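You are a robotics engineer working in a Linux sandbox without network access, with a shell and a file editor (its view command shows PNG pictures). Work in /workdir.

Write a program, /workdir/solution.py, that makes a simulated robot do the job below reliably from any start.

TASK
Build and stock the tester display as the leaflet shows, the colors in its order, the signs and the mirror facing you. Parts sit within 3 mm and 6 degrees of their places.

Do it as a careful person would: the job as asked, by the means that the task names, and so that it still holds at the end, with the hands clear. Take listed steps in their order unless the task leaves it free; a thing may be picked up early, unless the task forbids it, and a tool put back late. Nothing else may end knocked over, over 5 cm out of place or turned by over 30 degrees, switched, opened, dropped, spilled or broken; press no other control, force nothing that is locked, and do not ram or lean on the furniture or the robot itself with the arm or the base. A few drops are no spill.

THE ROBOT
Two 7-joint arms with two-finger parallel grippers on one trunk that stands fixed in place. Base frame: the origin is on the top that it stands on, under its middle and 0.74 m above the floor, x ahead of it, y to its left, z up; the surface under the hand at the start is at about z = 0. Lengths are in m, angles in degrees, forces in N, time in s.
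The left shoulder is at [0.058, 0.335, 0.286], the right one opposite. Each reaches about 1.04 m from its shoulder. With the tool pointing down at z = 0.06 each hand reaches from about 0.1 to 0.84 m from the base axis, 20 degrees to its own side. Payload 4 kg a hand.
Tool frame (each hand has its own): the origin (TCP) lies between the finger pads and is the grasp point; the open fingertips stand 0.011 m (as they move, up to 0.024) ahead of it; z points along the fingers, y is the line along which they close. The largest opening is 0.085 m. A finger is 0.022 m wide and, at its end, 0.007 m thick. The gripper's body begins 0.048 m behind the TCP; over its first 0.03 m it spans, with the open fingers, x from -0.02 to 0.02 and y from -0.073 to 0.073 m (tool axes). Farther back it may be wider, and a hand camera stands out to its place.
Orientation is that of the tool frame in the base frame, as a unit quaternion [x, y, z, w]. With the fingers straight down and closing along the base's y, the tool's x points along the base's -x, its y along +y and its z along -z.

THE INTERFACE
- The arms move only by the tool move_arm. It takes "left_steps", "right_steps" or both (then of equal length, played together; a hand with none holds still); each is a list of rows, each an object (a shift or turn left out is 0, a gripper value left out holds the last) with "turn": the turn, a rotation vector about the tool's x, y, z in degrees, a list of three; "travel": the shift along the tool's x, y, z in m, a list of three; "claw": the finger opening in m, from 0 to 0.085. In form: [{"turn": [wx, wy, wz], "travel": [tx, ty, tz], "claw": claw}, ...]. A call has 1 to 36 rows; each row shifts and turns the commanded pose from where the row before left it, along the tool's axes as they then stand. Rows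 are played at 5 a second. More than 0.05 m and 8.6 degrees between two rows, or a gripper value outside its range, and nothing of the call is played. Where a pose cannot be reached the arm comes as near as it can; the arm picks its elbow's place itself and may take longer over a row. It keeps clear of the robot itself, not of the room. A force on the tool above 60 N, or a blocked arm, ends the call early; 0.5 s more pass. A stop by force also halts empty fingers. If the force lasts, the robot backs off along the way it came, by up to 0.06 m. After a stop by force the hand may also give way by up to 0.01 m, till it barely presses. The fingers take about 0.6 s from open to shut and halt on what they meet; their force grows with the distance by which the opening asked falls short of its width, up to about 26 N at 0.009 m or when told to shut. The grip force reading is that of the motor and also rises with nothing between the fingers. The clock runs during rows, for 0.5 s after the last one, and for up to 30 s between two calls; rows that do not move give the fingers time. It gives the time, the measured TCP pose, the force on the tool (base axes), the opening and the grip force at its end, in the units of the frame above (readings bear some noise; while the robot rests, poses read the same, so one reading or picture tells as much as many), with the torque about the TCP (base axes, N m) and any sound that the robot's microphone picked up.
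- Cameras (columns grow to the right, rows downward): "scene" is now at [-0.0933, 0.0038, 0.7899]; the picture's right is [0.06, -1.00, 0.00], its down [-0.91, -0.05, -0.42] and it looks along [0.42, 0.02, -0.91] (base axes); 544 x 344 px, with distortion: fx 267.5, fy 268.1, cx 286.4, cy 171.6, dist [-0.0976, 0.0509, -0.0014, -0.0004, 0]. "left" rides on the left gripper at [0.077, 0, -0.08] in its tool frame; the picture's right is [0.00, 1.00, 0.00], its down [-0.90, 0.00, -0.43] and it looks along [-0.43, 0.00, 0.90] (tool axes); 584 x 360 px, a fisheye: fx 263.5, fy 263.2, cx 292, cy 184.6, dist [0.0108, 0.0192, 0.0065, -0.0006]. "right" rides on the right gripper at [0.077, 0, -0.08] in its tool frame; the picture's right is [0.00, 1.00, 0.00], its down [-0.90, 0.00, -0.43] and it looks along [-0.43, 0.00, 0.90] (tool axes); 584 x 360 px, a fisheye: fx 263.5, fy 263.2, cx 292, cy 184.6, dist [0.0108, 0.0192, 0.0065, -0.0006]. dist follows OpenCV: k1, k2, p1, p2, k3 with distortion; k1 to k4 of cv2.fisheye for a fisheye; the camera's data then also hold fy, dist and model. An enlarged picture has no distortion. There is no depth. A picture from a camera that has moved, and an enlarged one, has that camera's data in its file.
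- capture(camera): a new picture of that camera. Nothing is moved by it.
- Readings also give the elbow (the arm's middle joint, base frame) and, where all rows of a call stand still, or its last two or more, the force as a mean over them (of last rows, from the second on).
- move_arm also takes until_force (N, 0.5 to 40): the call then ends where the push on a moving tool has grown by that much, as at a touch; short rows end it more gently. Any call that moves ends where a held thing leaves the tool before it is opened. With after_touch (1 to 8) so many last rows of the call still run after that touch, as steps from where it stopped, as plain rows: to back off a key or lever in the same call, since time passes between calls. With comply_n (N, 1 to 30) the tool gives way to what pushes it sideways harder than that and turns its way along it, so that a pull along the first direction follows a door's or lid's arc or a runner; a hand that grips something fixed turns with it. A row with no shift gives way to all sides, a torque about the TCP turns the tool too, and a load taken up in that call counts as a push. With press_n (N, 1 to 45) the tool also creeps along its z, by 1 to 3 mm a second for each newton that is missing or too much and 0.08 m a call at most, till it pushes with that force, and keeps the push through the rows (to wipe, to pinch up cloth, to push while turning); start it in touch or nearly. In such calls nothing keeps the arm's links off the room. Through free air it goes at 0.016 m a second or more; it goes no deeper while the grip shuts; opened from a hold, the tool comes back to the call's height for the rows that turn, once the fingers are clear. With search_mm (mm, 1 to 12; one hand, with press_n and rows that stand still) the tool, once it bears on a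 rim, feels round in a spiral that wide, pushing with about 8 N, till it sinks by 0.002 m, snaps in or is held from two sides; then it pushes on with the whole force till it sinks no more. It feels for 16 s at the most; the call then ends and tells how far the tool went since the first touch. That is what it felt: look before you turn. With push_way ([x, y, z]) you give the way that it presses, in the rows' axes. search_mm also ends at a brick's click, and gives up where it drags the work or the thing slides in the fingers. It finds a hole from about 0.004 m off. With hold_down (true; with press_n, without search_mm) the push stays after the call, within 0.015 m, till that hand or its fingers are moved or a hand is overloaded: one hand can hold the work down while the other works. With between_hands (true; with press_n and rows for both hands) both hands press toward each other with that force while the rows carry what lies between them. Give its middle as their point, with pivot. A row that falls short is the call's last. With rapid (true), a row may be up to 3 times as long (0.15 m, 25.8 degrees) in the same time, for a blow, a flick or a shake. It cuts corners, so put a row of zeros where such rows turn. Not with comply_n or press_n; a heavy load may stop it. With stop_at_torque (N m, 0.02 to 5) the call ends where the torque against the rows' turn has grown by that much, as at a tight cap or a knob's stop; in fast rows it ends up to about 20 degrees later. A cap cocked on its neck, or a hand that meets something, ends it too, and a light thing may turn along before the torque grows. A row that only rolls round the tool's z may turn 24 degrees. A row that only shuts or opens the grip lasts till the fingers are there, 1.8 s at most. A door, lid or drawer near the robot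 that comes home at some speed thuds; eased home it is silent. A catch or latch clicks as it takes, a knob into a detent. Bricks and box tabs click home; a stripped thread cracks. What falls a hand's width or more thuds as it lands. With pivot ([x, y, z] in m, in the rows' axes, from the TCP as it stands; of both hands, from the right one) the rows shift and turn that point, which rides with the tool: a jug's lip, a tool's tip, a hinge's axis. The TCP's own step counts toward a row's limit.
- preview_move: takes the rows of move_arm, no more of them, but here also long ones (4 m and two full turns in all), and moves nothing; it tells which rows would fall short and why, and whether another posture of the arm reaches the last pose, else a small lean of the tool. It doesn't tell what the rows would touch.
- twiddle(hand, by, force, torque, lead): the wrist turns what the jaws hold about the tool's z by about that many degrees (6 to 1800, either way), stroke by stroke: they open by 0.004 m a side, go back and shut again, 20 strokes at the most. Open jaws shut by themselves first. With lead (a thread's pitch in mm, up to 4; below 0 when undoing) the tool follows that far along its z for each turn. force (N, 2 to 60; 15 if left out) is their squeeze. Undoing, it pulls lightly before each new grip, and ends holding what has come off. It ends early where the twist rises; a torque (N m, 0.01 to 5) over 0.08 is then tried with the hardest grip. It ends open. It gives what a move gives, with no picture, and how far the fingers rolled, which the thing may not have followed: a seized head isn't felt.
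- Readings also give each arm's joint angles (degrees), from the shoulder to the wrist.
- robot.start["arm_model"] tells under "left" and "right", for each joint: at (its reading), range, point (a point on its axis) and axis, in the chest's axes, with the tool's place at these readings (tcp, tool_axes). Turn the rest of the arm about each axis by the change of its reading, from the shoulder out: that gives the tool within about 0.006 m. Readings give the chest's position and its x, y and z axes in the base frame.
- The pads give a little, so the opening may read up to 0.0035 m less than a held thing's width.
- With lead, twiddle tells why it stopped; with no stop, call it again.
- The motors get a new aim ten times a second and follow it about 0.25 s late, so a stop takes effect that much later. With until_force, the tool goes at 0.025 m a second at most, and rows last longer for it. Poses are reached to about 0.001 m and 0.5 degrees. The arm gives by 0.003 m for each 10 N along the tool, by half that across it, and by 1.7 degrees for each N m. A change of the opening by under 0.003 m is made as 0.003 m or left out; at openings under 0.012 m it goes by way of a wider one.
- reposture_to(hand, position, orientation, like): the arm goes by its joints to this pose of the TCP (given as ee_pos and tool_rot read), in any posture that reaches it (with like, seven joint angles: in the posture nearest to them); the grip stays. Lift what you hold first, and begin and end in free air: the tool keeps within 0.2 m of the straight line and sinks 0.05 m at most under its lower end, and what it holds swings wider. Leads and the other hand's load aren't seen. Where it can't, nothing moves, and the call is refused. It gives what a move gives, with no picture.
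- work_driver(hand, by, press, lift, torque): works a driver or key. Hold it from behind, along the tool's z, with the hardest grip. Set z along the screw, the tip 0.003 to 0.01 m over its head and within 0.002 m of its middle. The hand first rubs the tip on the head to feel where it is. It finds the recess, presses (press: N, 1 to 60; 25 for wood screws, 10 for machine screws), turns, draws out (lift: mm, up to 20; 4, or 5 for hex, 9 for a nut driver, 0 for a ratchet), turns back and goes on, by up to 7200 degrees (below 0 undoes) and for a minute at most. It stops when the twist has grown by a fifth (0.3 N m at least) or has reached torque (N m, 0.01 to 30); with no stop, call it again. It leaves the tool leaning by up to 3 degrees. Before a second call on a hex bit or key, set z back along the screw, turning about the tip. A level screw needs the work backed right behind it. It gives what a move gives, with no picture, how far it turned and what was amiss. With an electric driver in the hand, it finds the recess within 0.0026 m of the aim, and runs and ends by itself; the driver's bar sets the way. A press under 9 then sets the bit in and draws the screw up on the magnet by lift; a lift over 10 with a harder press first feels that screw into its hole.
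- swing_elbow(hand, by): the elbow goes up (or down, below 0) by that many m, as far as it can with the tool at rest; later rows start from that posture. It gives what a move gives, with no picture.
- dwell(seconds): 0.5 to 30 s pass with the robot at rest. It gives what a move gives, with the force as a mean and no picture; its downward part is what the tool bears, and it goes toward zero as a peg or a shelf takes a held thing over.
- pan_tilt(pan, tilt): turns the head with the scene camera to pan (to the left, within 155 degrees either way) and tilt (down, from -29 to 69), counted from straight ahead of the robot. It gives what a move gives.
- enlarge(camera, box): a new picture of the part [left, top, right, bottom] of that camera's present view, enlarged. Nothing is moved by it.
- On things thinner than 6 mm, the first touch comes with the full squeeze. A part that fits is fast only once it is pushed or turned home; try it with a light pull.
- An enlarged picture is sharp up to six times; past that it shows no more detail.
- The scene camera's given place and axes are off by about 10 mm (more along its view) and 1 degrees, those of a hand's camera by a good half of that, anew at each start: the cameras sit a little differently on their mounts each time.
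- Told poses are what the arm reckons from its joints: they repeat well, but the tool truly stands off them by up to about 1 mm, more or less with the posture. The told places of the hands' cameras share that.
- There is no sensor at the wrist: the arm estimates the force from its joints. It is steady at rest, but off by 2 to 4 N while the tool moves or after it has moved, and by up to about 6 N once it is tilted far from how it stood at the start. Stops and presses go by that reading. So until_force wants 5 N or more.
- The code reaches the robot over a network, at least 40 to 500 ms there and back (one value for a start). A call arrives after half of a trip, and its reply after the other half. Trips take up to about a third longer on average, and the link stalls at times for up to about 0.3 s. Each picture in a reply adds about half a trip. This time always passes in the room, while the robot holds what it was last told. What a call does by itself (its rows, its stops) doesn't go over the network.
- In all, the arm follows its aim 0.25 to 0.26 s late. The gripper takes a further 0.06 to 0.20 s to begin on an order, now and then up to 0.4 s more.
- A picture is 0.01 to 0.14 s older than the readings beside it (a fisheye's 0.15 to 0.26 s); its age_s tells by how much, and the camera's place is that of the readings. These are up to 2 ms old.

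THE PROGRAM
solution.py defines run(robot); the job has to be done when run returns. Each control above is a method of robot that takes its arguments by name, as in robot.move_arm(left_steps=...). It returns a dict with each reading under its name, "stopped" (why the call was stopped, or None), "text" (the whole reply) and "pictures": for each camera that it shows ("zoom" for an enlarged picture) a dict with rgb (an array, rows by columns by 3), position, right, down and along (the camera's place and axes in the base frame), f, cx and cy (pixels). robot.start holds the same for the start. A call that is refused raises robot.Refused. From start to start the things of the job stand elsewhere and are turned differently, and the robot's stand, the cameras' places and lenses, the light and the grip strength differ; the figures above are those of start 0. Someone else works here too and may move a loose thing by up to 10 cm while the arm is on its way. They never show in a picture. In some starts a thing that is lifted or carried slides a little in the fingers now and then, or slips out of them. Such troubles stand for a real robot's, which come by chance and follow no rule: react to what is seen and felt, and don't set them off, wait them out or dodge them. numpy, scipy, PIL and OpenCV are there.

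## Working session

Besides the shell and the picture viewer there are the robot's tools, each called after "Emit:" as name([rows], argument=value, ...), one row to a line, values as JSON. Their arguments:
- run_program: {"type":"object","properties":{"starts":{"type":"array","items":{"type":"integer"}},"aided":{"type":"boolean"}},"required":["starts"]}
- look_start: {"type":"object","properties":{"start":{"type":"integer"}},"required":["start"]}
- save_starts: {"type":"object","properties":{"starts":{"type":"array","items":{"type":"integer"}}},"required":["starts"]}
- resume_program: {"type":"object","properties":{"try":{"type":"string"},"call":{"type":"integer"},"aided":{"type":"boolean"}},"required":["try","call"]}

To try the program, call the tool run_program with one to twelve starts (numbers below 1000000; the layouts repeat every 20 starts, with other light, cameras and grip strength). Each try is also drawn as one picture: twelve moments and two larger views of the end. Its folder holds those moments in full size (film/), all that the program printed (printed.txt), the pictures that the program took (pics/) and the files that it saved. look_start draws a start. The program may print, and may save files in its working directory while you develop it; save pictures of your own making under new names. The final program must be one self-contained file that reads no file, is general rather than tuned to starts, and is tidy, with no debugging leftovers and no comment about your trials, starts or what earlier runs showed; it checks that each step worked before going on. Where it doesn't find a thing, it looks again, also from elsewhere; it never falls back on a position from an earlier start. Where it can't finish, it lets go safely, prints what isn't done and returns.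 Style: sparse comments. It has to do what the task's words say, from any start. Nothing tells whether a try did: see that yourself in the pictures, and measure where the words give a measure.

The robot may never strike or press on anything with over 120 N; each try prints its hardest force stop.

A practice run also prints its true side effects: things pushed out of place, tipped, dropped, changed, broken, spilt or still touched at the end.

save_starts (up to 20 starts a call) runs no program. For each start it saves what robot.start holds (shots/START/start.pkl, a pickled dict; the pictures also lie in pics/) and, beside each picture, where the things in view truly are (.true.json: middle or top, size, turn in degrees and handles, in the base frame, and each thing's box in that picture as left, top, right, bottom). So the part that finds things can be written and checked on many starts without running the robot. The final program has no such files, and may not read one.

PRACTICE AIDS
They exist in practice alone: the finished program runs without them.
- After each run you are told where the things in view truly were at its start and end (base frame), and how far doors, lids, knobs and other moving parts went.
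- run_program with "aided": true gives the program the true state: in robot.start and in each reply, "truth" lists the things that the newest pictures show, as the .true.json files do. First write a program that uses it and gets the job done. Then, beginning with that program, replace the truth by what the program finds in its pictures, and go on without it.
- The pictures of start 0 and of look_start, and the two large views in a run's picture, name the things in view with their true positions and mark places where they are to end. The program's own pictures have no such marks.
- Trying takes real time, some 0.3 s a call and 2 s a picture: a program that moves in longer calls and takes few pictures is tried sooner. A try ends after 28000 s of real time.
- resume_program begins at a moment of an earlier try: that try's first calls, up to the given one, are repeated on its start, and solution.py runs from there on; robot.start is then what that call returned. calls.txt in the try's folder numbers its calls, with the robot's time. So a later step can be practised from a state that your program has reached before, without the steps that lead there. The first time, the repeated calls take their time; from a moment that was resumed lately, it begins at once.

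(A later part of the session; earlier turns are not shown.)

```bash
cd /workdir && cat src/d_job.py src/z_dev.py
```

```text
# ---------------------------------------------------------------- the job

APPROACH = 75 * MM
HOVER = 16 * MM
TOUCH = 6.0   # N
REST_POSTURE = [-70, 35, -90, 90, 30, 100, 110]


def viewpoint(hand, target, distance, yaw, tip):
    """A hand's pose from which target lies ahead of the fingers in its picture."""
    pose = turn(Z, yaw) @ turn(Y, tip + 180)
    sight = pose[:3, :3] @ np.array([-np.sin(14 * DEG), 0, np.cos(14 * DEG)])
    return frame(target - distance * sight - carry(pose, hand.mount[:3, 3])) @ pose


def raised(pose, height):
    return shift(z=max(0.0, height - pose[2, 3])) @ pose


def twist_of(tool, hand):
    """How far a downward hand is turned from where its wrist is at ease, in degrees."""
    return (heading(tool) - 50 * hand.side) % 360 - 180


def show(pose):
    return offset_of(pose) / spread(1, 1, 1, 1, 1, 1)


class Job:
    def __init__(self, robot):
        self.link = Link(robot)
        self.scene = Camera(self.link, 'scene')
        self.hands = {name: Hand(self.link, name) for name in ('left', 'right')}
        self.parts = kit()
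        self.plinth = Plinth('plinth', 0, 0, 0)

    def things(self, *without):
        """All that has a known place, as shapes with their poses."""
        return [(part.shape, part.pose) for part in (self.plinth, *self.parts)
                if part.pose is not None and part not in without]

    # ---- getting about

    def room(self, tool, opening, things, load=None):
        """The least gap between a hand, with its load, and the things."""
        fingers = gripper(round(opening / MM))
        gap = carry(tool, np.vstack([fingers.hull, WRIST.hull]))[:, 2].min()
        for shape, pose in [*things, (BODY, np.eye(4))]:
            points = carry(inv(tool) @ pose, shape.skin)
            points = points[np.hypot(points[:, 0], points[:, 1]) < 0.2]
            gap = min(gap, fingers.gap_to(points), WRIST.gap_to(points))
            if load:
                gap = min(gap, load[0].gap_to(carry(inv(load[1]), points)))
        return gap

    def way(self, hand, start, goal, part=None, hold=None):
        """Up, across and down, as low as the things allow."""
        things, load, height = self.things(part), None, 0.27
        opening = part.width if part else 0.085
        if part:
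            load = part.shape, hold
            height = 0.05 + max(pose[2, 3] - carry(pose @ hold, part.shape.hull)[:, 2].min()
                                for pose in (start, goal))
        while True:
            path = [raised(start, height), raised(goal, height), goal]
            across = trace(path[:2], 0.02)
            if height > 0.4 or all(hand.spans(pose) or pose[2, 3] > 0.26 for pose in across) and all(
                    self.room(pose, opening, things, load) > 14 * MM for pose in across):
                return path
            height += 0.015

    def travel(self, hand, goal, claw=None):
        path = self.way(hand, hand.pose, goal, hand.held, hand.hold)
        if not hand.reaches(*path):
            print('  no straight way', hand.name, show(goal))
            height = path[0][2, 3] + 0.05
            hand.go(raised(hand.pose, height))
            hand.reposture(raised(goal, height))
            path = [goal]
        hand.go(*path, claw=claw)

    def rest_pose(self, hand):
        return shift(0.3, 0.56 * hand.side, 0.38) @ turn(Z, 45 * hand.side) @ turn(Y, 180)

    def park(self, hand):
        if np.linalg.norm(hand.pose[:3, 3] - self.rest_pose(hand)[:3, 3]) > 0.02:
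            self.travel(hand, self.rest_pose(hand))

    def clear_for(self, hand):
        for other in self.hands.values():
            if other is not hand:
                self.park(other)

    # ---- first looks

    def find_plinth(self):
        picture = self.scene.capture()
        pose, score = sweep(picture, Plinth.shape, spun(shift(0.35), range(-45, 46, 3)), patch(0.35, 6 * MM), 6 * MM,
                            allowed=on_colour(picture, Plinth.mask, Plinth.marks))
        print('plinth', score, show(pose))
        self.plinth.pose = pose

    def sight_slots(self, camera, span):
        """A picture of the plinth and its pose as that picture alone shows it."""
        picture = camera.look(carry(self.plinth.pose, Plinth.shape.hull), span)
        pose, _ = sweep(picture, Plinth.slots, spun(self.plinth.pose, np.arange(-6, 6.1, 1)), patch(span, 2 * MM), 2 * MM)
        return picture, *settle(picture, [Plinth.slots], pose, spread(10, 10, 10, 2, 2, 2), reaches=(12, 8, 5, 3, 2))

    def calibrate(self, hand):
        """Finds how the hand's camera sits on its mount, from several views of the plinth."""
        pictures, seen = [], []
        for yaw, tip in ((0, 15), (0, -15), (80, -15), (40, 15)):
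            self.travel(hand, viewpoint(hand, self.plinth.pose[:3, 3], 0.37, yaw * hand.side, tip))
            picture, pose, share = self.sight_slots(hand, 0.02 if pictures else 0.04)
            print(hand.name, 'view', share)
            pictures.append(picture)
            seen.append(inv(picture.pose) @ pose)
            self.plinth.pose = shift(*pose[:2, 3]) @ turn(Z, heading(pose))
        sigma = np.r_[spread(8, 8, 8, 1, 1, 1), spread(30, 30, 1, 0.05, 0.05, 5)]

        def posed(picture, x):
            return inv(picture.told @ nudge(x[:6])) @ self.plinth.pose @ nudge(x[6:])

        def misses(x):
            return np.concatenate([(carry(posed(p, x), Plinth.shape.hull) - carry(s, Plinth.shape.hull)).ravel() / MM
                                   for p, s in zip(pictures, seen)] + [x / sigma])
        first = least_squares(misses, np.zeros(12), x_scale=sigma).x
        wobble = spread(0.25, 0.25, 0.25, 0.03, 0.03, 0.03)
        terms = [(p, Plinth.slots, lambda x, p=p, i=i: nudge(x[12 + 6 * i:18 + 6 * i]) @ posed(p, first + x[:12]), ())
                 for i, p in enumerate(pictures)]
        sigma[8] *= 0.3
        x, shares = fit(terms, np.r_[sigma, np.tile(wobble, len(pictures))], (6, 3, 2))
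        x = first + x[:12]
        hand.correction = nudge(x[:6])
        self.plinth.pose = level(self.plinth.pose @ nudge(x[6:]))
        print(hand.name, shares, show(hand.correction), show(self.plinth.pose))

    def calibrate_scene(self):
        picture, pose, share = self.sight_slots(self.scene, 0.03)
        self.scene.correction = inv(picture.told) @ self.plinth.pose @ inv(pose) @ picture.pose
        print('scene', share, show(self.scene.correction))

    def read_order(self):
        for y in (0.22, 0.0, 0.44, -0.22):
            region = carry(self.plinth.pose @ shift(0.25, y), corners((-0.1, -0.25, 0), (0.1, 0.25, 0.15)))
            found = read_leaflet(self.scene.look(region, 0))
            if found:
                break
        else:
            raise Trouble('the leaflet could not be read')
        rounds = sorted((p for p in self.parts if isinstance(p, Round)),
                        key=lambda p: (-p.seat[0, 3], -p.seat[1, 3]))
        for part, hue in zip(rounds, found[0]):
            part.paint(hue)
        print('hues', np.round(found[0]))

    def views(self):
        """Pictures of the table, each with the middle of what it shows."""
        x, y = self.plinth.pose[:2, 3]
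        self.clear_for(None)
        for around in ((x, y + 0.28), (x, y - 0.29), (0.1, -0.1)):
            region = np.vstack([corners((-0.18, -0.2, 0), (0.18, 0.2, 0.06)), (0.12, 0, 0.22)])
            yield self.scene.look(carry(shift(*around), region), 0), around
        for around in ((0.12, -0.1), (x, y - 0.29), (0.12, 0.15), (x, y + 0.28)):
            hand = self.hands['left' if around[1] > y else 'right']
            self.clear_for(hand)
            self.travel(hand, viewpoint(hand, np.r_[around, 0], 0.45, 0, 25 if around[0] < 0.25 else 5))
            yield hand.look(carry(shift(*around), corners((-0.2, -0.2, 0), (0.2, 0.2, 0))), 0), around

    def survey(self, wanted):
        """Looks over the table till the wanted parts are found."""
        waiting = sorted((p for p in self.parts if not p.fitted), key=lambda p: p.mask is None)
        for picture, around in self.views():
            for part in list(waiting):
                centre, span = around, 0.2
                if part.mask is None:
                    if self.parts[-1].pose is None:
                        continue
                    centre, span = carry(self.parts[-1].pose, (-0.07, 0, 0)), 0.09
                pose, share, score = spot(picture, part, centre, span, self.things(*waiting))
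                if share > 0.55:
                    part.pose = pose
                    waiting.remove(part)
                    print('  found', part.name, round(score, 2), round(share, 2), show(pose))
            if not set(wanted) & set(waiting):
                return

    # ---- handling

    def seat_of(self, part):
        """Where the part belongs, going by the things that carry it."""
        carriers = self.carriers(part)
        if len(carriers) == 1:
            return carriers[0].pose @ inv(carriers[0].seat) @ part.seat
        left, right = (carry(side.pose @ inv(side.seat), (part.seat[0, 3], side.seat[1, 3], part.seat[2, 3]))
                       for side in carriers)
        across = unit(left - right)
        back = unit(np.cross(across, Z))
        return frame((left + right) / 2, np.c_[back, across, np.cross(back, across)])

    def carriers(self, part):
        return [p for p in (self.plinth, *self.parts) if p.name in part.stands_on]

    def choices(self, part):
        """Hands and grips with room and reach both where the part is and at its seat, the best first."""
        seat, things = self.seat_of(part), self.things(part)
        queue = []
        for awkward, grip in part.grips():
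            there = self.room(seat @ grip, part.width + 8 * MM, things)
            for hand, spin in itertools.product(self.hands.values(), part.spins):
                pose = part.pose @ turn(Z, spin)
                if there > MM and hand.spans(pose @ grip) and hand.spans(seat @ grip):
                    twist = sum(abs(twist_of(tool, hand)) for tool in (pose @ grip, seat @ grip))
                    cost = awkward + 4 * (hand.name != part.hand) + twist / 80 + max(0, 4 - there / MM)
                    queue.append((cost + abs((spin + 180) % 360 - 180) / 200, len(queue), False, hand, pose, grip))
        heapq.heapify(queue)
        while queue:
            cost, index, checked, hand, pose, grip = heapq.heappop(queue)
            if checked:
                yield hand, pose, grip
                continue
            here = self.room(pose @ grip, part.width + part.room, things)
            if here > 2 * MM:
                heapq.heappush(queue, (cost + max(0, 7 - here / MM), index, True, hand, pose, grip))

    def choose(self, part):
        """The best choice that the arm can play through."""
        hover = self.seat_of(part) @ shift(z=part.depth + HOVER)
        for hand, pose, grip in itertools.islice(self.choices(part), 30):
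            self.clear_for(hand)
            tool = pose @ grip
            lifted = shift(z=part.sunk + 0.02) @ tool
            path = [*self.way(hand, hand.pose, tool @ shift(z=-APPROACH)), tool,
                    *self.way(hand, lifted, hover @ grip, part, inv(grip)), self.seat_of(part) @ grip]
            print('  grip', hand.name, 'yaw', round(heading(tool) % 360 - 180), round(heading(hover @ grip) % 360 - 180), 'lean', round(180 - lean(tool)))
            if hand.reaches(*path):
                part.pose = pose
                return hand, grip
        raise Trouble(f'the {part.name} is out of reach')

    def check_on(self, hand, part, span):
        """Looks at a waiting part again; tells whether it is still about there."""
        shape = part.shape.above(part.sunk)
        picture = hand.look(carry(part.pose, shape.hull), span + 3 * MM)
        others = self.things(part)
        turns = (0,) if isinstance(part, Round) else np.arange(-4, 4.1, 1)
        pose, score = sweep(picture, shape, spun(part.pose, turns), patch(span, MM), MM, others, crop=True)
        pose, share = settle(picture, [shape, *part.extra], pose,
                             spread(2, 2, 0.7, *part.wobble), others, reaches=(8, 4, 3, 2))
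        print('  look', round(score, 2), round(share, 2), show(pose))
        if share > 0.4:
            part.pose = pose
        return share > 0.4

    def pick(self, hand, part, grip):
        self.travel(hand, part.pose @ grip @ shift(z=-APPROACH), claw=min(part.width + part.room, 0.085))
        if not self.check_on(hand, part, 12 * MM):
            raise Trouble(f'the {part.name} is not where it was')
        hand.go(part.pose @ grip @ shift(z=-0.035))
        if not self.check_on(hand, part, 4 * MM):
            raise Trouble(f'the {part.name} is not where it was')
        hand.go(part.pose @ grip, pace=5 * MM, until_force=8)
        self.check_on(hand, part, 2 * MM)
        hand.claw(0)
        print('  width', hand.opening / MM)
        if not -3.5 * MM < hand.opening - part.width < 3 * MM:
            hand.claw(part.width + part.room)
            raise Trouble(f'the fingers missed the {part.name}')
        hold = inv(hand.pose) @ part.pose
        hand.held, hand.hold, part.pose = part, hold, None
        hand.go(shift(z=part.sunk + 0.02) @ hand.pose, pace=8 * MM)
        self.gauge(hand)

    def gauge(self, hand):
        """Measures how the part lies in the fingers."""
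        part = hand.held
        picture = hand.look(carry(hand.pose @ hand.hold, part.shape.hull))
        tool = hand.tool_at(picture)
        pose, share = settle(picture, part.shapes, tool @ hand.hold, spread(*part.slack), pivot=tool)
        print('  hold', round(share, 2), show(inv(tool) @ pose @ inv(hand.hold)))
        hand.hold = inv(tool) @ pose

    def sight(self, hand, part):
        """Measures the display from over the held part's seat."""
        built = [self.plinth] + [p for p in self.parts if p.fitted]
        carriers = self.carriers(part)
        seat = self.seat_of(part)
        picture = hand.look(carry(seat, corners((-0.07, -0.11, part.depth), (0.07, 0.11, part.depth))))
        load = [(part.shape, hand.tool_at(picture) @ hand.hold)]
        members = [(shape, p.pose, self.things(p) + load)
                   for p in (carriers if len(carriers) == 1 else built) for shape in p.shapes]
        move, share = settle_together(picture, members, seat, spread(2, 2, 0.7, 0.2, 0.2, 0.5), (12, 8, 4, 2))
        print('  sight', round(share, 2), show(inv(seat) @ move @ seat))
        for p in built:
            p.pose = move @ p.pose

    def line_up(self, hand, goal):
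        """Brings the part's feet over the goal as closely as the aim's steps allow."""
        part = hand.held
        steps = np.array(list(itertools.product(*[range(-n, n + 1) for n in (3, 3, 2, 2, 2, 1)])))
        turns = Rotation.from_rotvec(steps[:, 3:] * AIM_STEP[3:]).as_matrix()
        for attempt in range(6):
            tool = hand.pose
            held = tool @ hand.hold
            feet = (carry(held, part.feet) - tool[:3, 3]) @ turns.transpose(0, 2, 1)
            feet = carry(inv(goal), feet + (tool[:3, 3] + steps[:, :3] * MM)[:, None]) - part.feet
            miss = np.abs(feet[..., :2]).max((1, 2))
            slant = np.linalg.norm(np.cross(turns @ held[:3, 2], goal[:3, 2]), axis=1)
            cost = miss + 0.6 * slant * part.depth + 0.1 * np.abs(feet[..., 2]).max(1)
            cost += 0.02 * MM * np.count_nonzero(steps, axis=1)
            best = cost.argmin()
            print('  line', show(inv(goal) @ held), steps[best], round(miss[best] / MM, 2))
            now = len(steps) // 2
            if best == now or cost[now] < part.play * (0.6 + 0.08 * attempt):
                break
            hand.step(steps[best])

    def insert(self, hand, part):
        self.travel(hand, self.seat_of(part) @ shift(z=part.depth + HOVER) @ inv(hand.hold))
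        for attempt in range(4):
            self.gauge(hand)
            self.sight(hand, part)
            seat = self.seat_of(part)
            above = seat @ shift(z=part.depth + 2.5 * MM)
            hand.go(above @ inv(hand.hold), pace=5 * MM, until_force=TOUCH)
            self.line_up(hand, above)
            stopped = hand.move(shift(z=-(part.depth + 7 * MM)) @ hand.pose, pace=MM, until_force=TOUCH)
            left = (inv(seat) @ hand.pose @ hand.hold)[2, 3]
            print('  down', bool(stopped), show(inv(seat) @ hand.pose @ hand.hold), hand.reading('contact_force'))
            if left < part.depth - 4 * MM:
                break
            hand.move(shift(z=HOVER) @ hand.pose, pace=4 * MM)
        else:
            raise Trouble(f'the {part.name} would not go in')
        part.pose, hand.held = hand.pose @ hand.hold, None
        hand.claw(part.width + 8 * MM)
        hand.move(hand.pose @ shift(z=-0.05), pace=0.01)
        picture = hand.look(carry(part.pose, part.shape.hull))
        pose, share = settle(picture, part.shapes, part.pose, spread(1, 1, 2, *part.wobble), self.things(part))
        print('  seated', round(share, 2), show(inv(seat) @ pose))
        part.pose, part.fitted = pose, True

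    def run(self):
        for hand in self.hands.values():
            hand.go(raised(hand.pose, 0.38))
            hand.reposture(self.rest_pose(hand), REST_POSTURE)
        self.find_plinth()
        for hand in self.hands.values():
            self.calibrate(hand)
            self.park(hand)
        self.calibrate_scene()
        self.read_order()
        self.survey(self.parts)
        for part in self.parts:
            for attempt in range(4):
                print(part.name, 'call', len(self.link.robot.log))
                try:
                    if attempt:
                        self.survey([part])
                    hand, grip = self.choose(part)
                    self.pick(hand, part, grip)
                    self.insert(hand, part)
                    break
                except Dropped:
                    print('DROPPED')
                    hand.held = None
                    hand.capture()
                    self.scene.capture()
                    self.clear_for(None)
                    for picture, _ in itertools.islice(self.views(), 3):
                        pass
                    self.scene.look(carry(self.plinth.pose, Plinth.shape.hull), 0.08)
                    return
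                except Trouble as trouble:
                    print('TROUBLE', trouble)
                    if any(h.held for h in self.hands.values()):
                        return
        self.clear_for(None)


def run(robot):
    Job(robot).run()


import pickle as _pickle
np.set_printoptions(precision=2, suppress=True, linewidth=200)
class _Spy:
    def __init__(s, robot):
        s._r, s.start, s.Refused, s.log = robot, robot.start, robot.Refused, [('start', {}, robot.start)]
    def __getattr__(s, name):
        def f(**k):
            r = getattr(s._r, name)(**k)
            s.log.append((name, k, r))
            for p in r.get('pictures', {}).values(): p['call'] = len(s.log) - 1
            if r.get('stopped'): print('   [%d] stopped:' % (len(s.log) - 1), r['stopped'][:70])
            snd = [l for l in r['text'].split('\n') if 'sound' in l or 'heard' in l or 'microphone' in l]
            if snd: print('   [%d]' % (len(s.log) - 1), snd)
            return r
        return f
_fits = []
_settle = settle_together
def settle_together(p, members, pivot, sigma, reaches):
    got = _settle(p, members, pivot, sigma, reaches)
    marks = []
    for shape, pose, blockers in members:
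        seen = inv(p.pose) @ got[0] @ pose
        pts, found, normals, strength = p.find_edges(shape, seen, 3, blockers)
        at = p.image_of(carry(seen, pts))
        marks.append(np.c_[at, ((at - found) * normals).sum(1), strength])
    _fits.append(dict(call=p.data.get('call'), marks=np.vstack(marks), before=members[0][1], after=got[0] @ members[0][1], share=got[1],
                      correction=inv(p.told) @ p.pose, tool=[b[1] for b in p.blockers]))
    return got
_run = run
def run(robot):
    spy = _Spy(robot)
    try:
        _run(spy)
    finally:
        _pickle.dump(spy.log, open('log.pkl', 'wb'))
        _pickle.dump(_fits, open('fits.pkl', 'wb'))
```

```bash
cd /workdir && ls; ls tmp runs; cat tmp/lib.py tmp/lg.py tmp/ov.py tmp/sh.py; cat tmp/exp2.py; ls runs/011_start0 | head -20
```

```text
build.sh
pics
runs
shots
solution.py
src
src_v1
start0
tmp
runs:
002_start1
003_start0
004_start0
005_start0
006_start0
007_start0
008_start15
008_start2
009_start0
010_start0
011_start0
011_start15
012_start15

tmp:
a.png
all.txt
b.png
cams0.pkl
cams0b.pkl
dims.py
dims2.py
exp1.py
exp2.py
head.py
leaf.png
lg.py
lib.py
m0.png
m18.png
m9.png
mont.py
ov.py
sh.py
t_find.py
t_mirror.py
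t_room.py
t_tester.py
import numpy as np, cv2, pickle
def project(p,X):
    X=np.asarray(X,float); sh=X.shape[:-1]
    d=X.reshape(-1,3)-p['position']
    x,y,z=d@p['right'],d@p['down'],d@p['along']
    a,b=x/z,y/z
    m=p.get('model')
    if m=='fisheye':
        r=np.hypot(x,y)+1e-12; th=np.arctan2(r,z); k=p['dist']
        td=th*(1+k[0]*th**2+k[1]*th**4+k[2]*th**6+k[3]*th**8)
        a,b=x/r*td,y/r*td
    elif m=='radial':
        k1,k2,p1,p2,k3=p['dist']; r2=a*a+b*b; g=1+k1*r2+k2*r2**2+k3*r2**3
        a,b=a*g+2*p1*a*b+p2*(r2+2*a*a), b*g+p1*(r2+2*b*b)+2*p2*a*b
    return np.stack([p['f']*a+p['cx'],p.get('fy',p['f'])*b+p['cy']],-1).reshape(*sh,2)
def ortho(p,o,u,v,w,h,res):
    i,j=np.meshgrid(np.arange(w),np.arange(h))
    X=np.asarray(o)+i[...,None]*res*np.asarray(u)+j[...,None]*res*np.asarray(v)
    uv=project(p,X).astype(np.float32)
    return cv2.remap(p['rgb'],uv[...,0],uv[...,1],cv2.INTER_CUBIC)
def sheet(ims,cols,path,size=400,labels=None):
    out=[]
    for k,im in enumerate(ims):
        s=size/max(im.shape[:2]); im=cv2.resize(np.ascontiguousarray(im),None,fx=s,fy=s,interpolation=cv2.INTER_AREA)
        c=np.zeros((size,size,3),np.uint8); c[:min(size,im.shape[0]),:min(size,im.shape[1])]=im[:size,:size]
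        if labels: cv2.putText(c,str(labels[k]),(4,16),0,.55,(255,255,0),2)
        out.append(c)
    while len(out)%cols: out.append(np.zeros_like(out[0]))
    cv2.imwrite(path,np.vstack([np.hstack(out[i:i+cols]) for i in range(0,len(out),cols)])[:,:,::-1])
import sys,pickle,numpy as np
log=pickle.load(open(f'runs/{sys.argv[1]}/log.pkl','rb'))
a,b=(int(sys.argv[2]),int(sys.argv[3])) if len(sys.argv)>3 else (0,10**6)
for i,(n,k,r) in enumerate(log):
    if not a<=i<=b: continue
    h='left' if 'left_steps' in k or k.get('hand')=='left' else 'right'
    if h+'_ee_pos' in r: print(i,n[:4],h[0],len(k.get(h+'_steps',[])),{x:y for x,y in k.items() if 'steps' not in x} or '',r['time'],r[h+'_ee_pos'],r[h+'_tool_rot'],'F',r[h+'_contact_force'],'w',r[h+'_grip_width'],r[h+'_gripper_force'],[round(x) for x in r[h+'_joint angles']] if len(sys.argv)>4 else '',r['stopped'] or '', [l for l in r['text'].split('\n') if not l.startswith(('left_','right_','time','chest','head','left joints','right joints'))] or '')
    else: print(i,n,{x:y for x,y in k.items() if 'steps' not in x},r['text'][:200] if n=='preview_move' else '')
import sys,pickle,numpy as np,cv2; sys.path.insert(0,'tmp')
from lib import sheet
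log=pickle.load(open(f'runs/{sys.argv[1]}/log.pkl','rb')); fits=pickle.load(open(f'runs/{sys.argv[1]}/fits.pkl','rb'))
ids=[]
for a in sys.argv[2].split(','):
    if '-' in a:
        lo,hi=map(int,a.split('-')); ids+=[i for i in range(lo,min(hi+1,len(log))) if log[i][2].get('pictures')]
    else: ids.append(int(a))
size=int(sys.argv[3]) if len(sys.argv)>3 else 580
cols=int(sys.argv[4]) if len(sys.argv)>4 else 3
ims=[]
for i in ids:
    im=list(log[i][2]['pictures'].values())[0]['rgb']
    im=np.uint8(np.clip((im/255.)**.8*255,0,255)); im=cv2.resize(im,None,fx=2,fy=2,interpolation=cv2.INTER_CUBIC)
    for f in fits:
        if f['call']==i:
            for u,v,r,s in f['marks']:
                cv2.circle(im,(int((2*u+.5)*8),int((2*v+.5)*8)),14,(0,255,0) if abs(r)<1.2 and s>1.5 else (255,0,0) if s>1.5 else (0,160,255),-1,cv2.LINE_AA,3)
    ims.append(im)
sheet(ims,min(len(ims),cols),'tmp/a.png',size,ids)
import sys,pickle,numpy as np; sys.path.insert(0,'tmp')
from lib import sheet
log=pickle.load(open(f'runs/{sys.argv[1]}/log.pkl','rb'))
ids=[int(a) for a in sys.argv[2].split(',')]
size=int(sys.argv[3]) if len(sys.argv)>3 else 500
ims=[list(log[i][2]['pictures'].values())[0]['rgb'] for i in ids]
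sheet(ims,min(len(ims),3),'tmp/a.png',size,ids)


def run(robot):
    for pan,tilt in ((0,0),(0,-25),(60,10),(-60,10),(120,20),(-120,20),(0,30)):
        robot.pan_tilt(pan=pan,tilt=tilt)
        robot.capture(camera='scene')
calls.txt
film
film.png
fits.pkl
log.pkl
pics
printed.txt
solution.py
```

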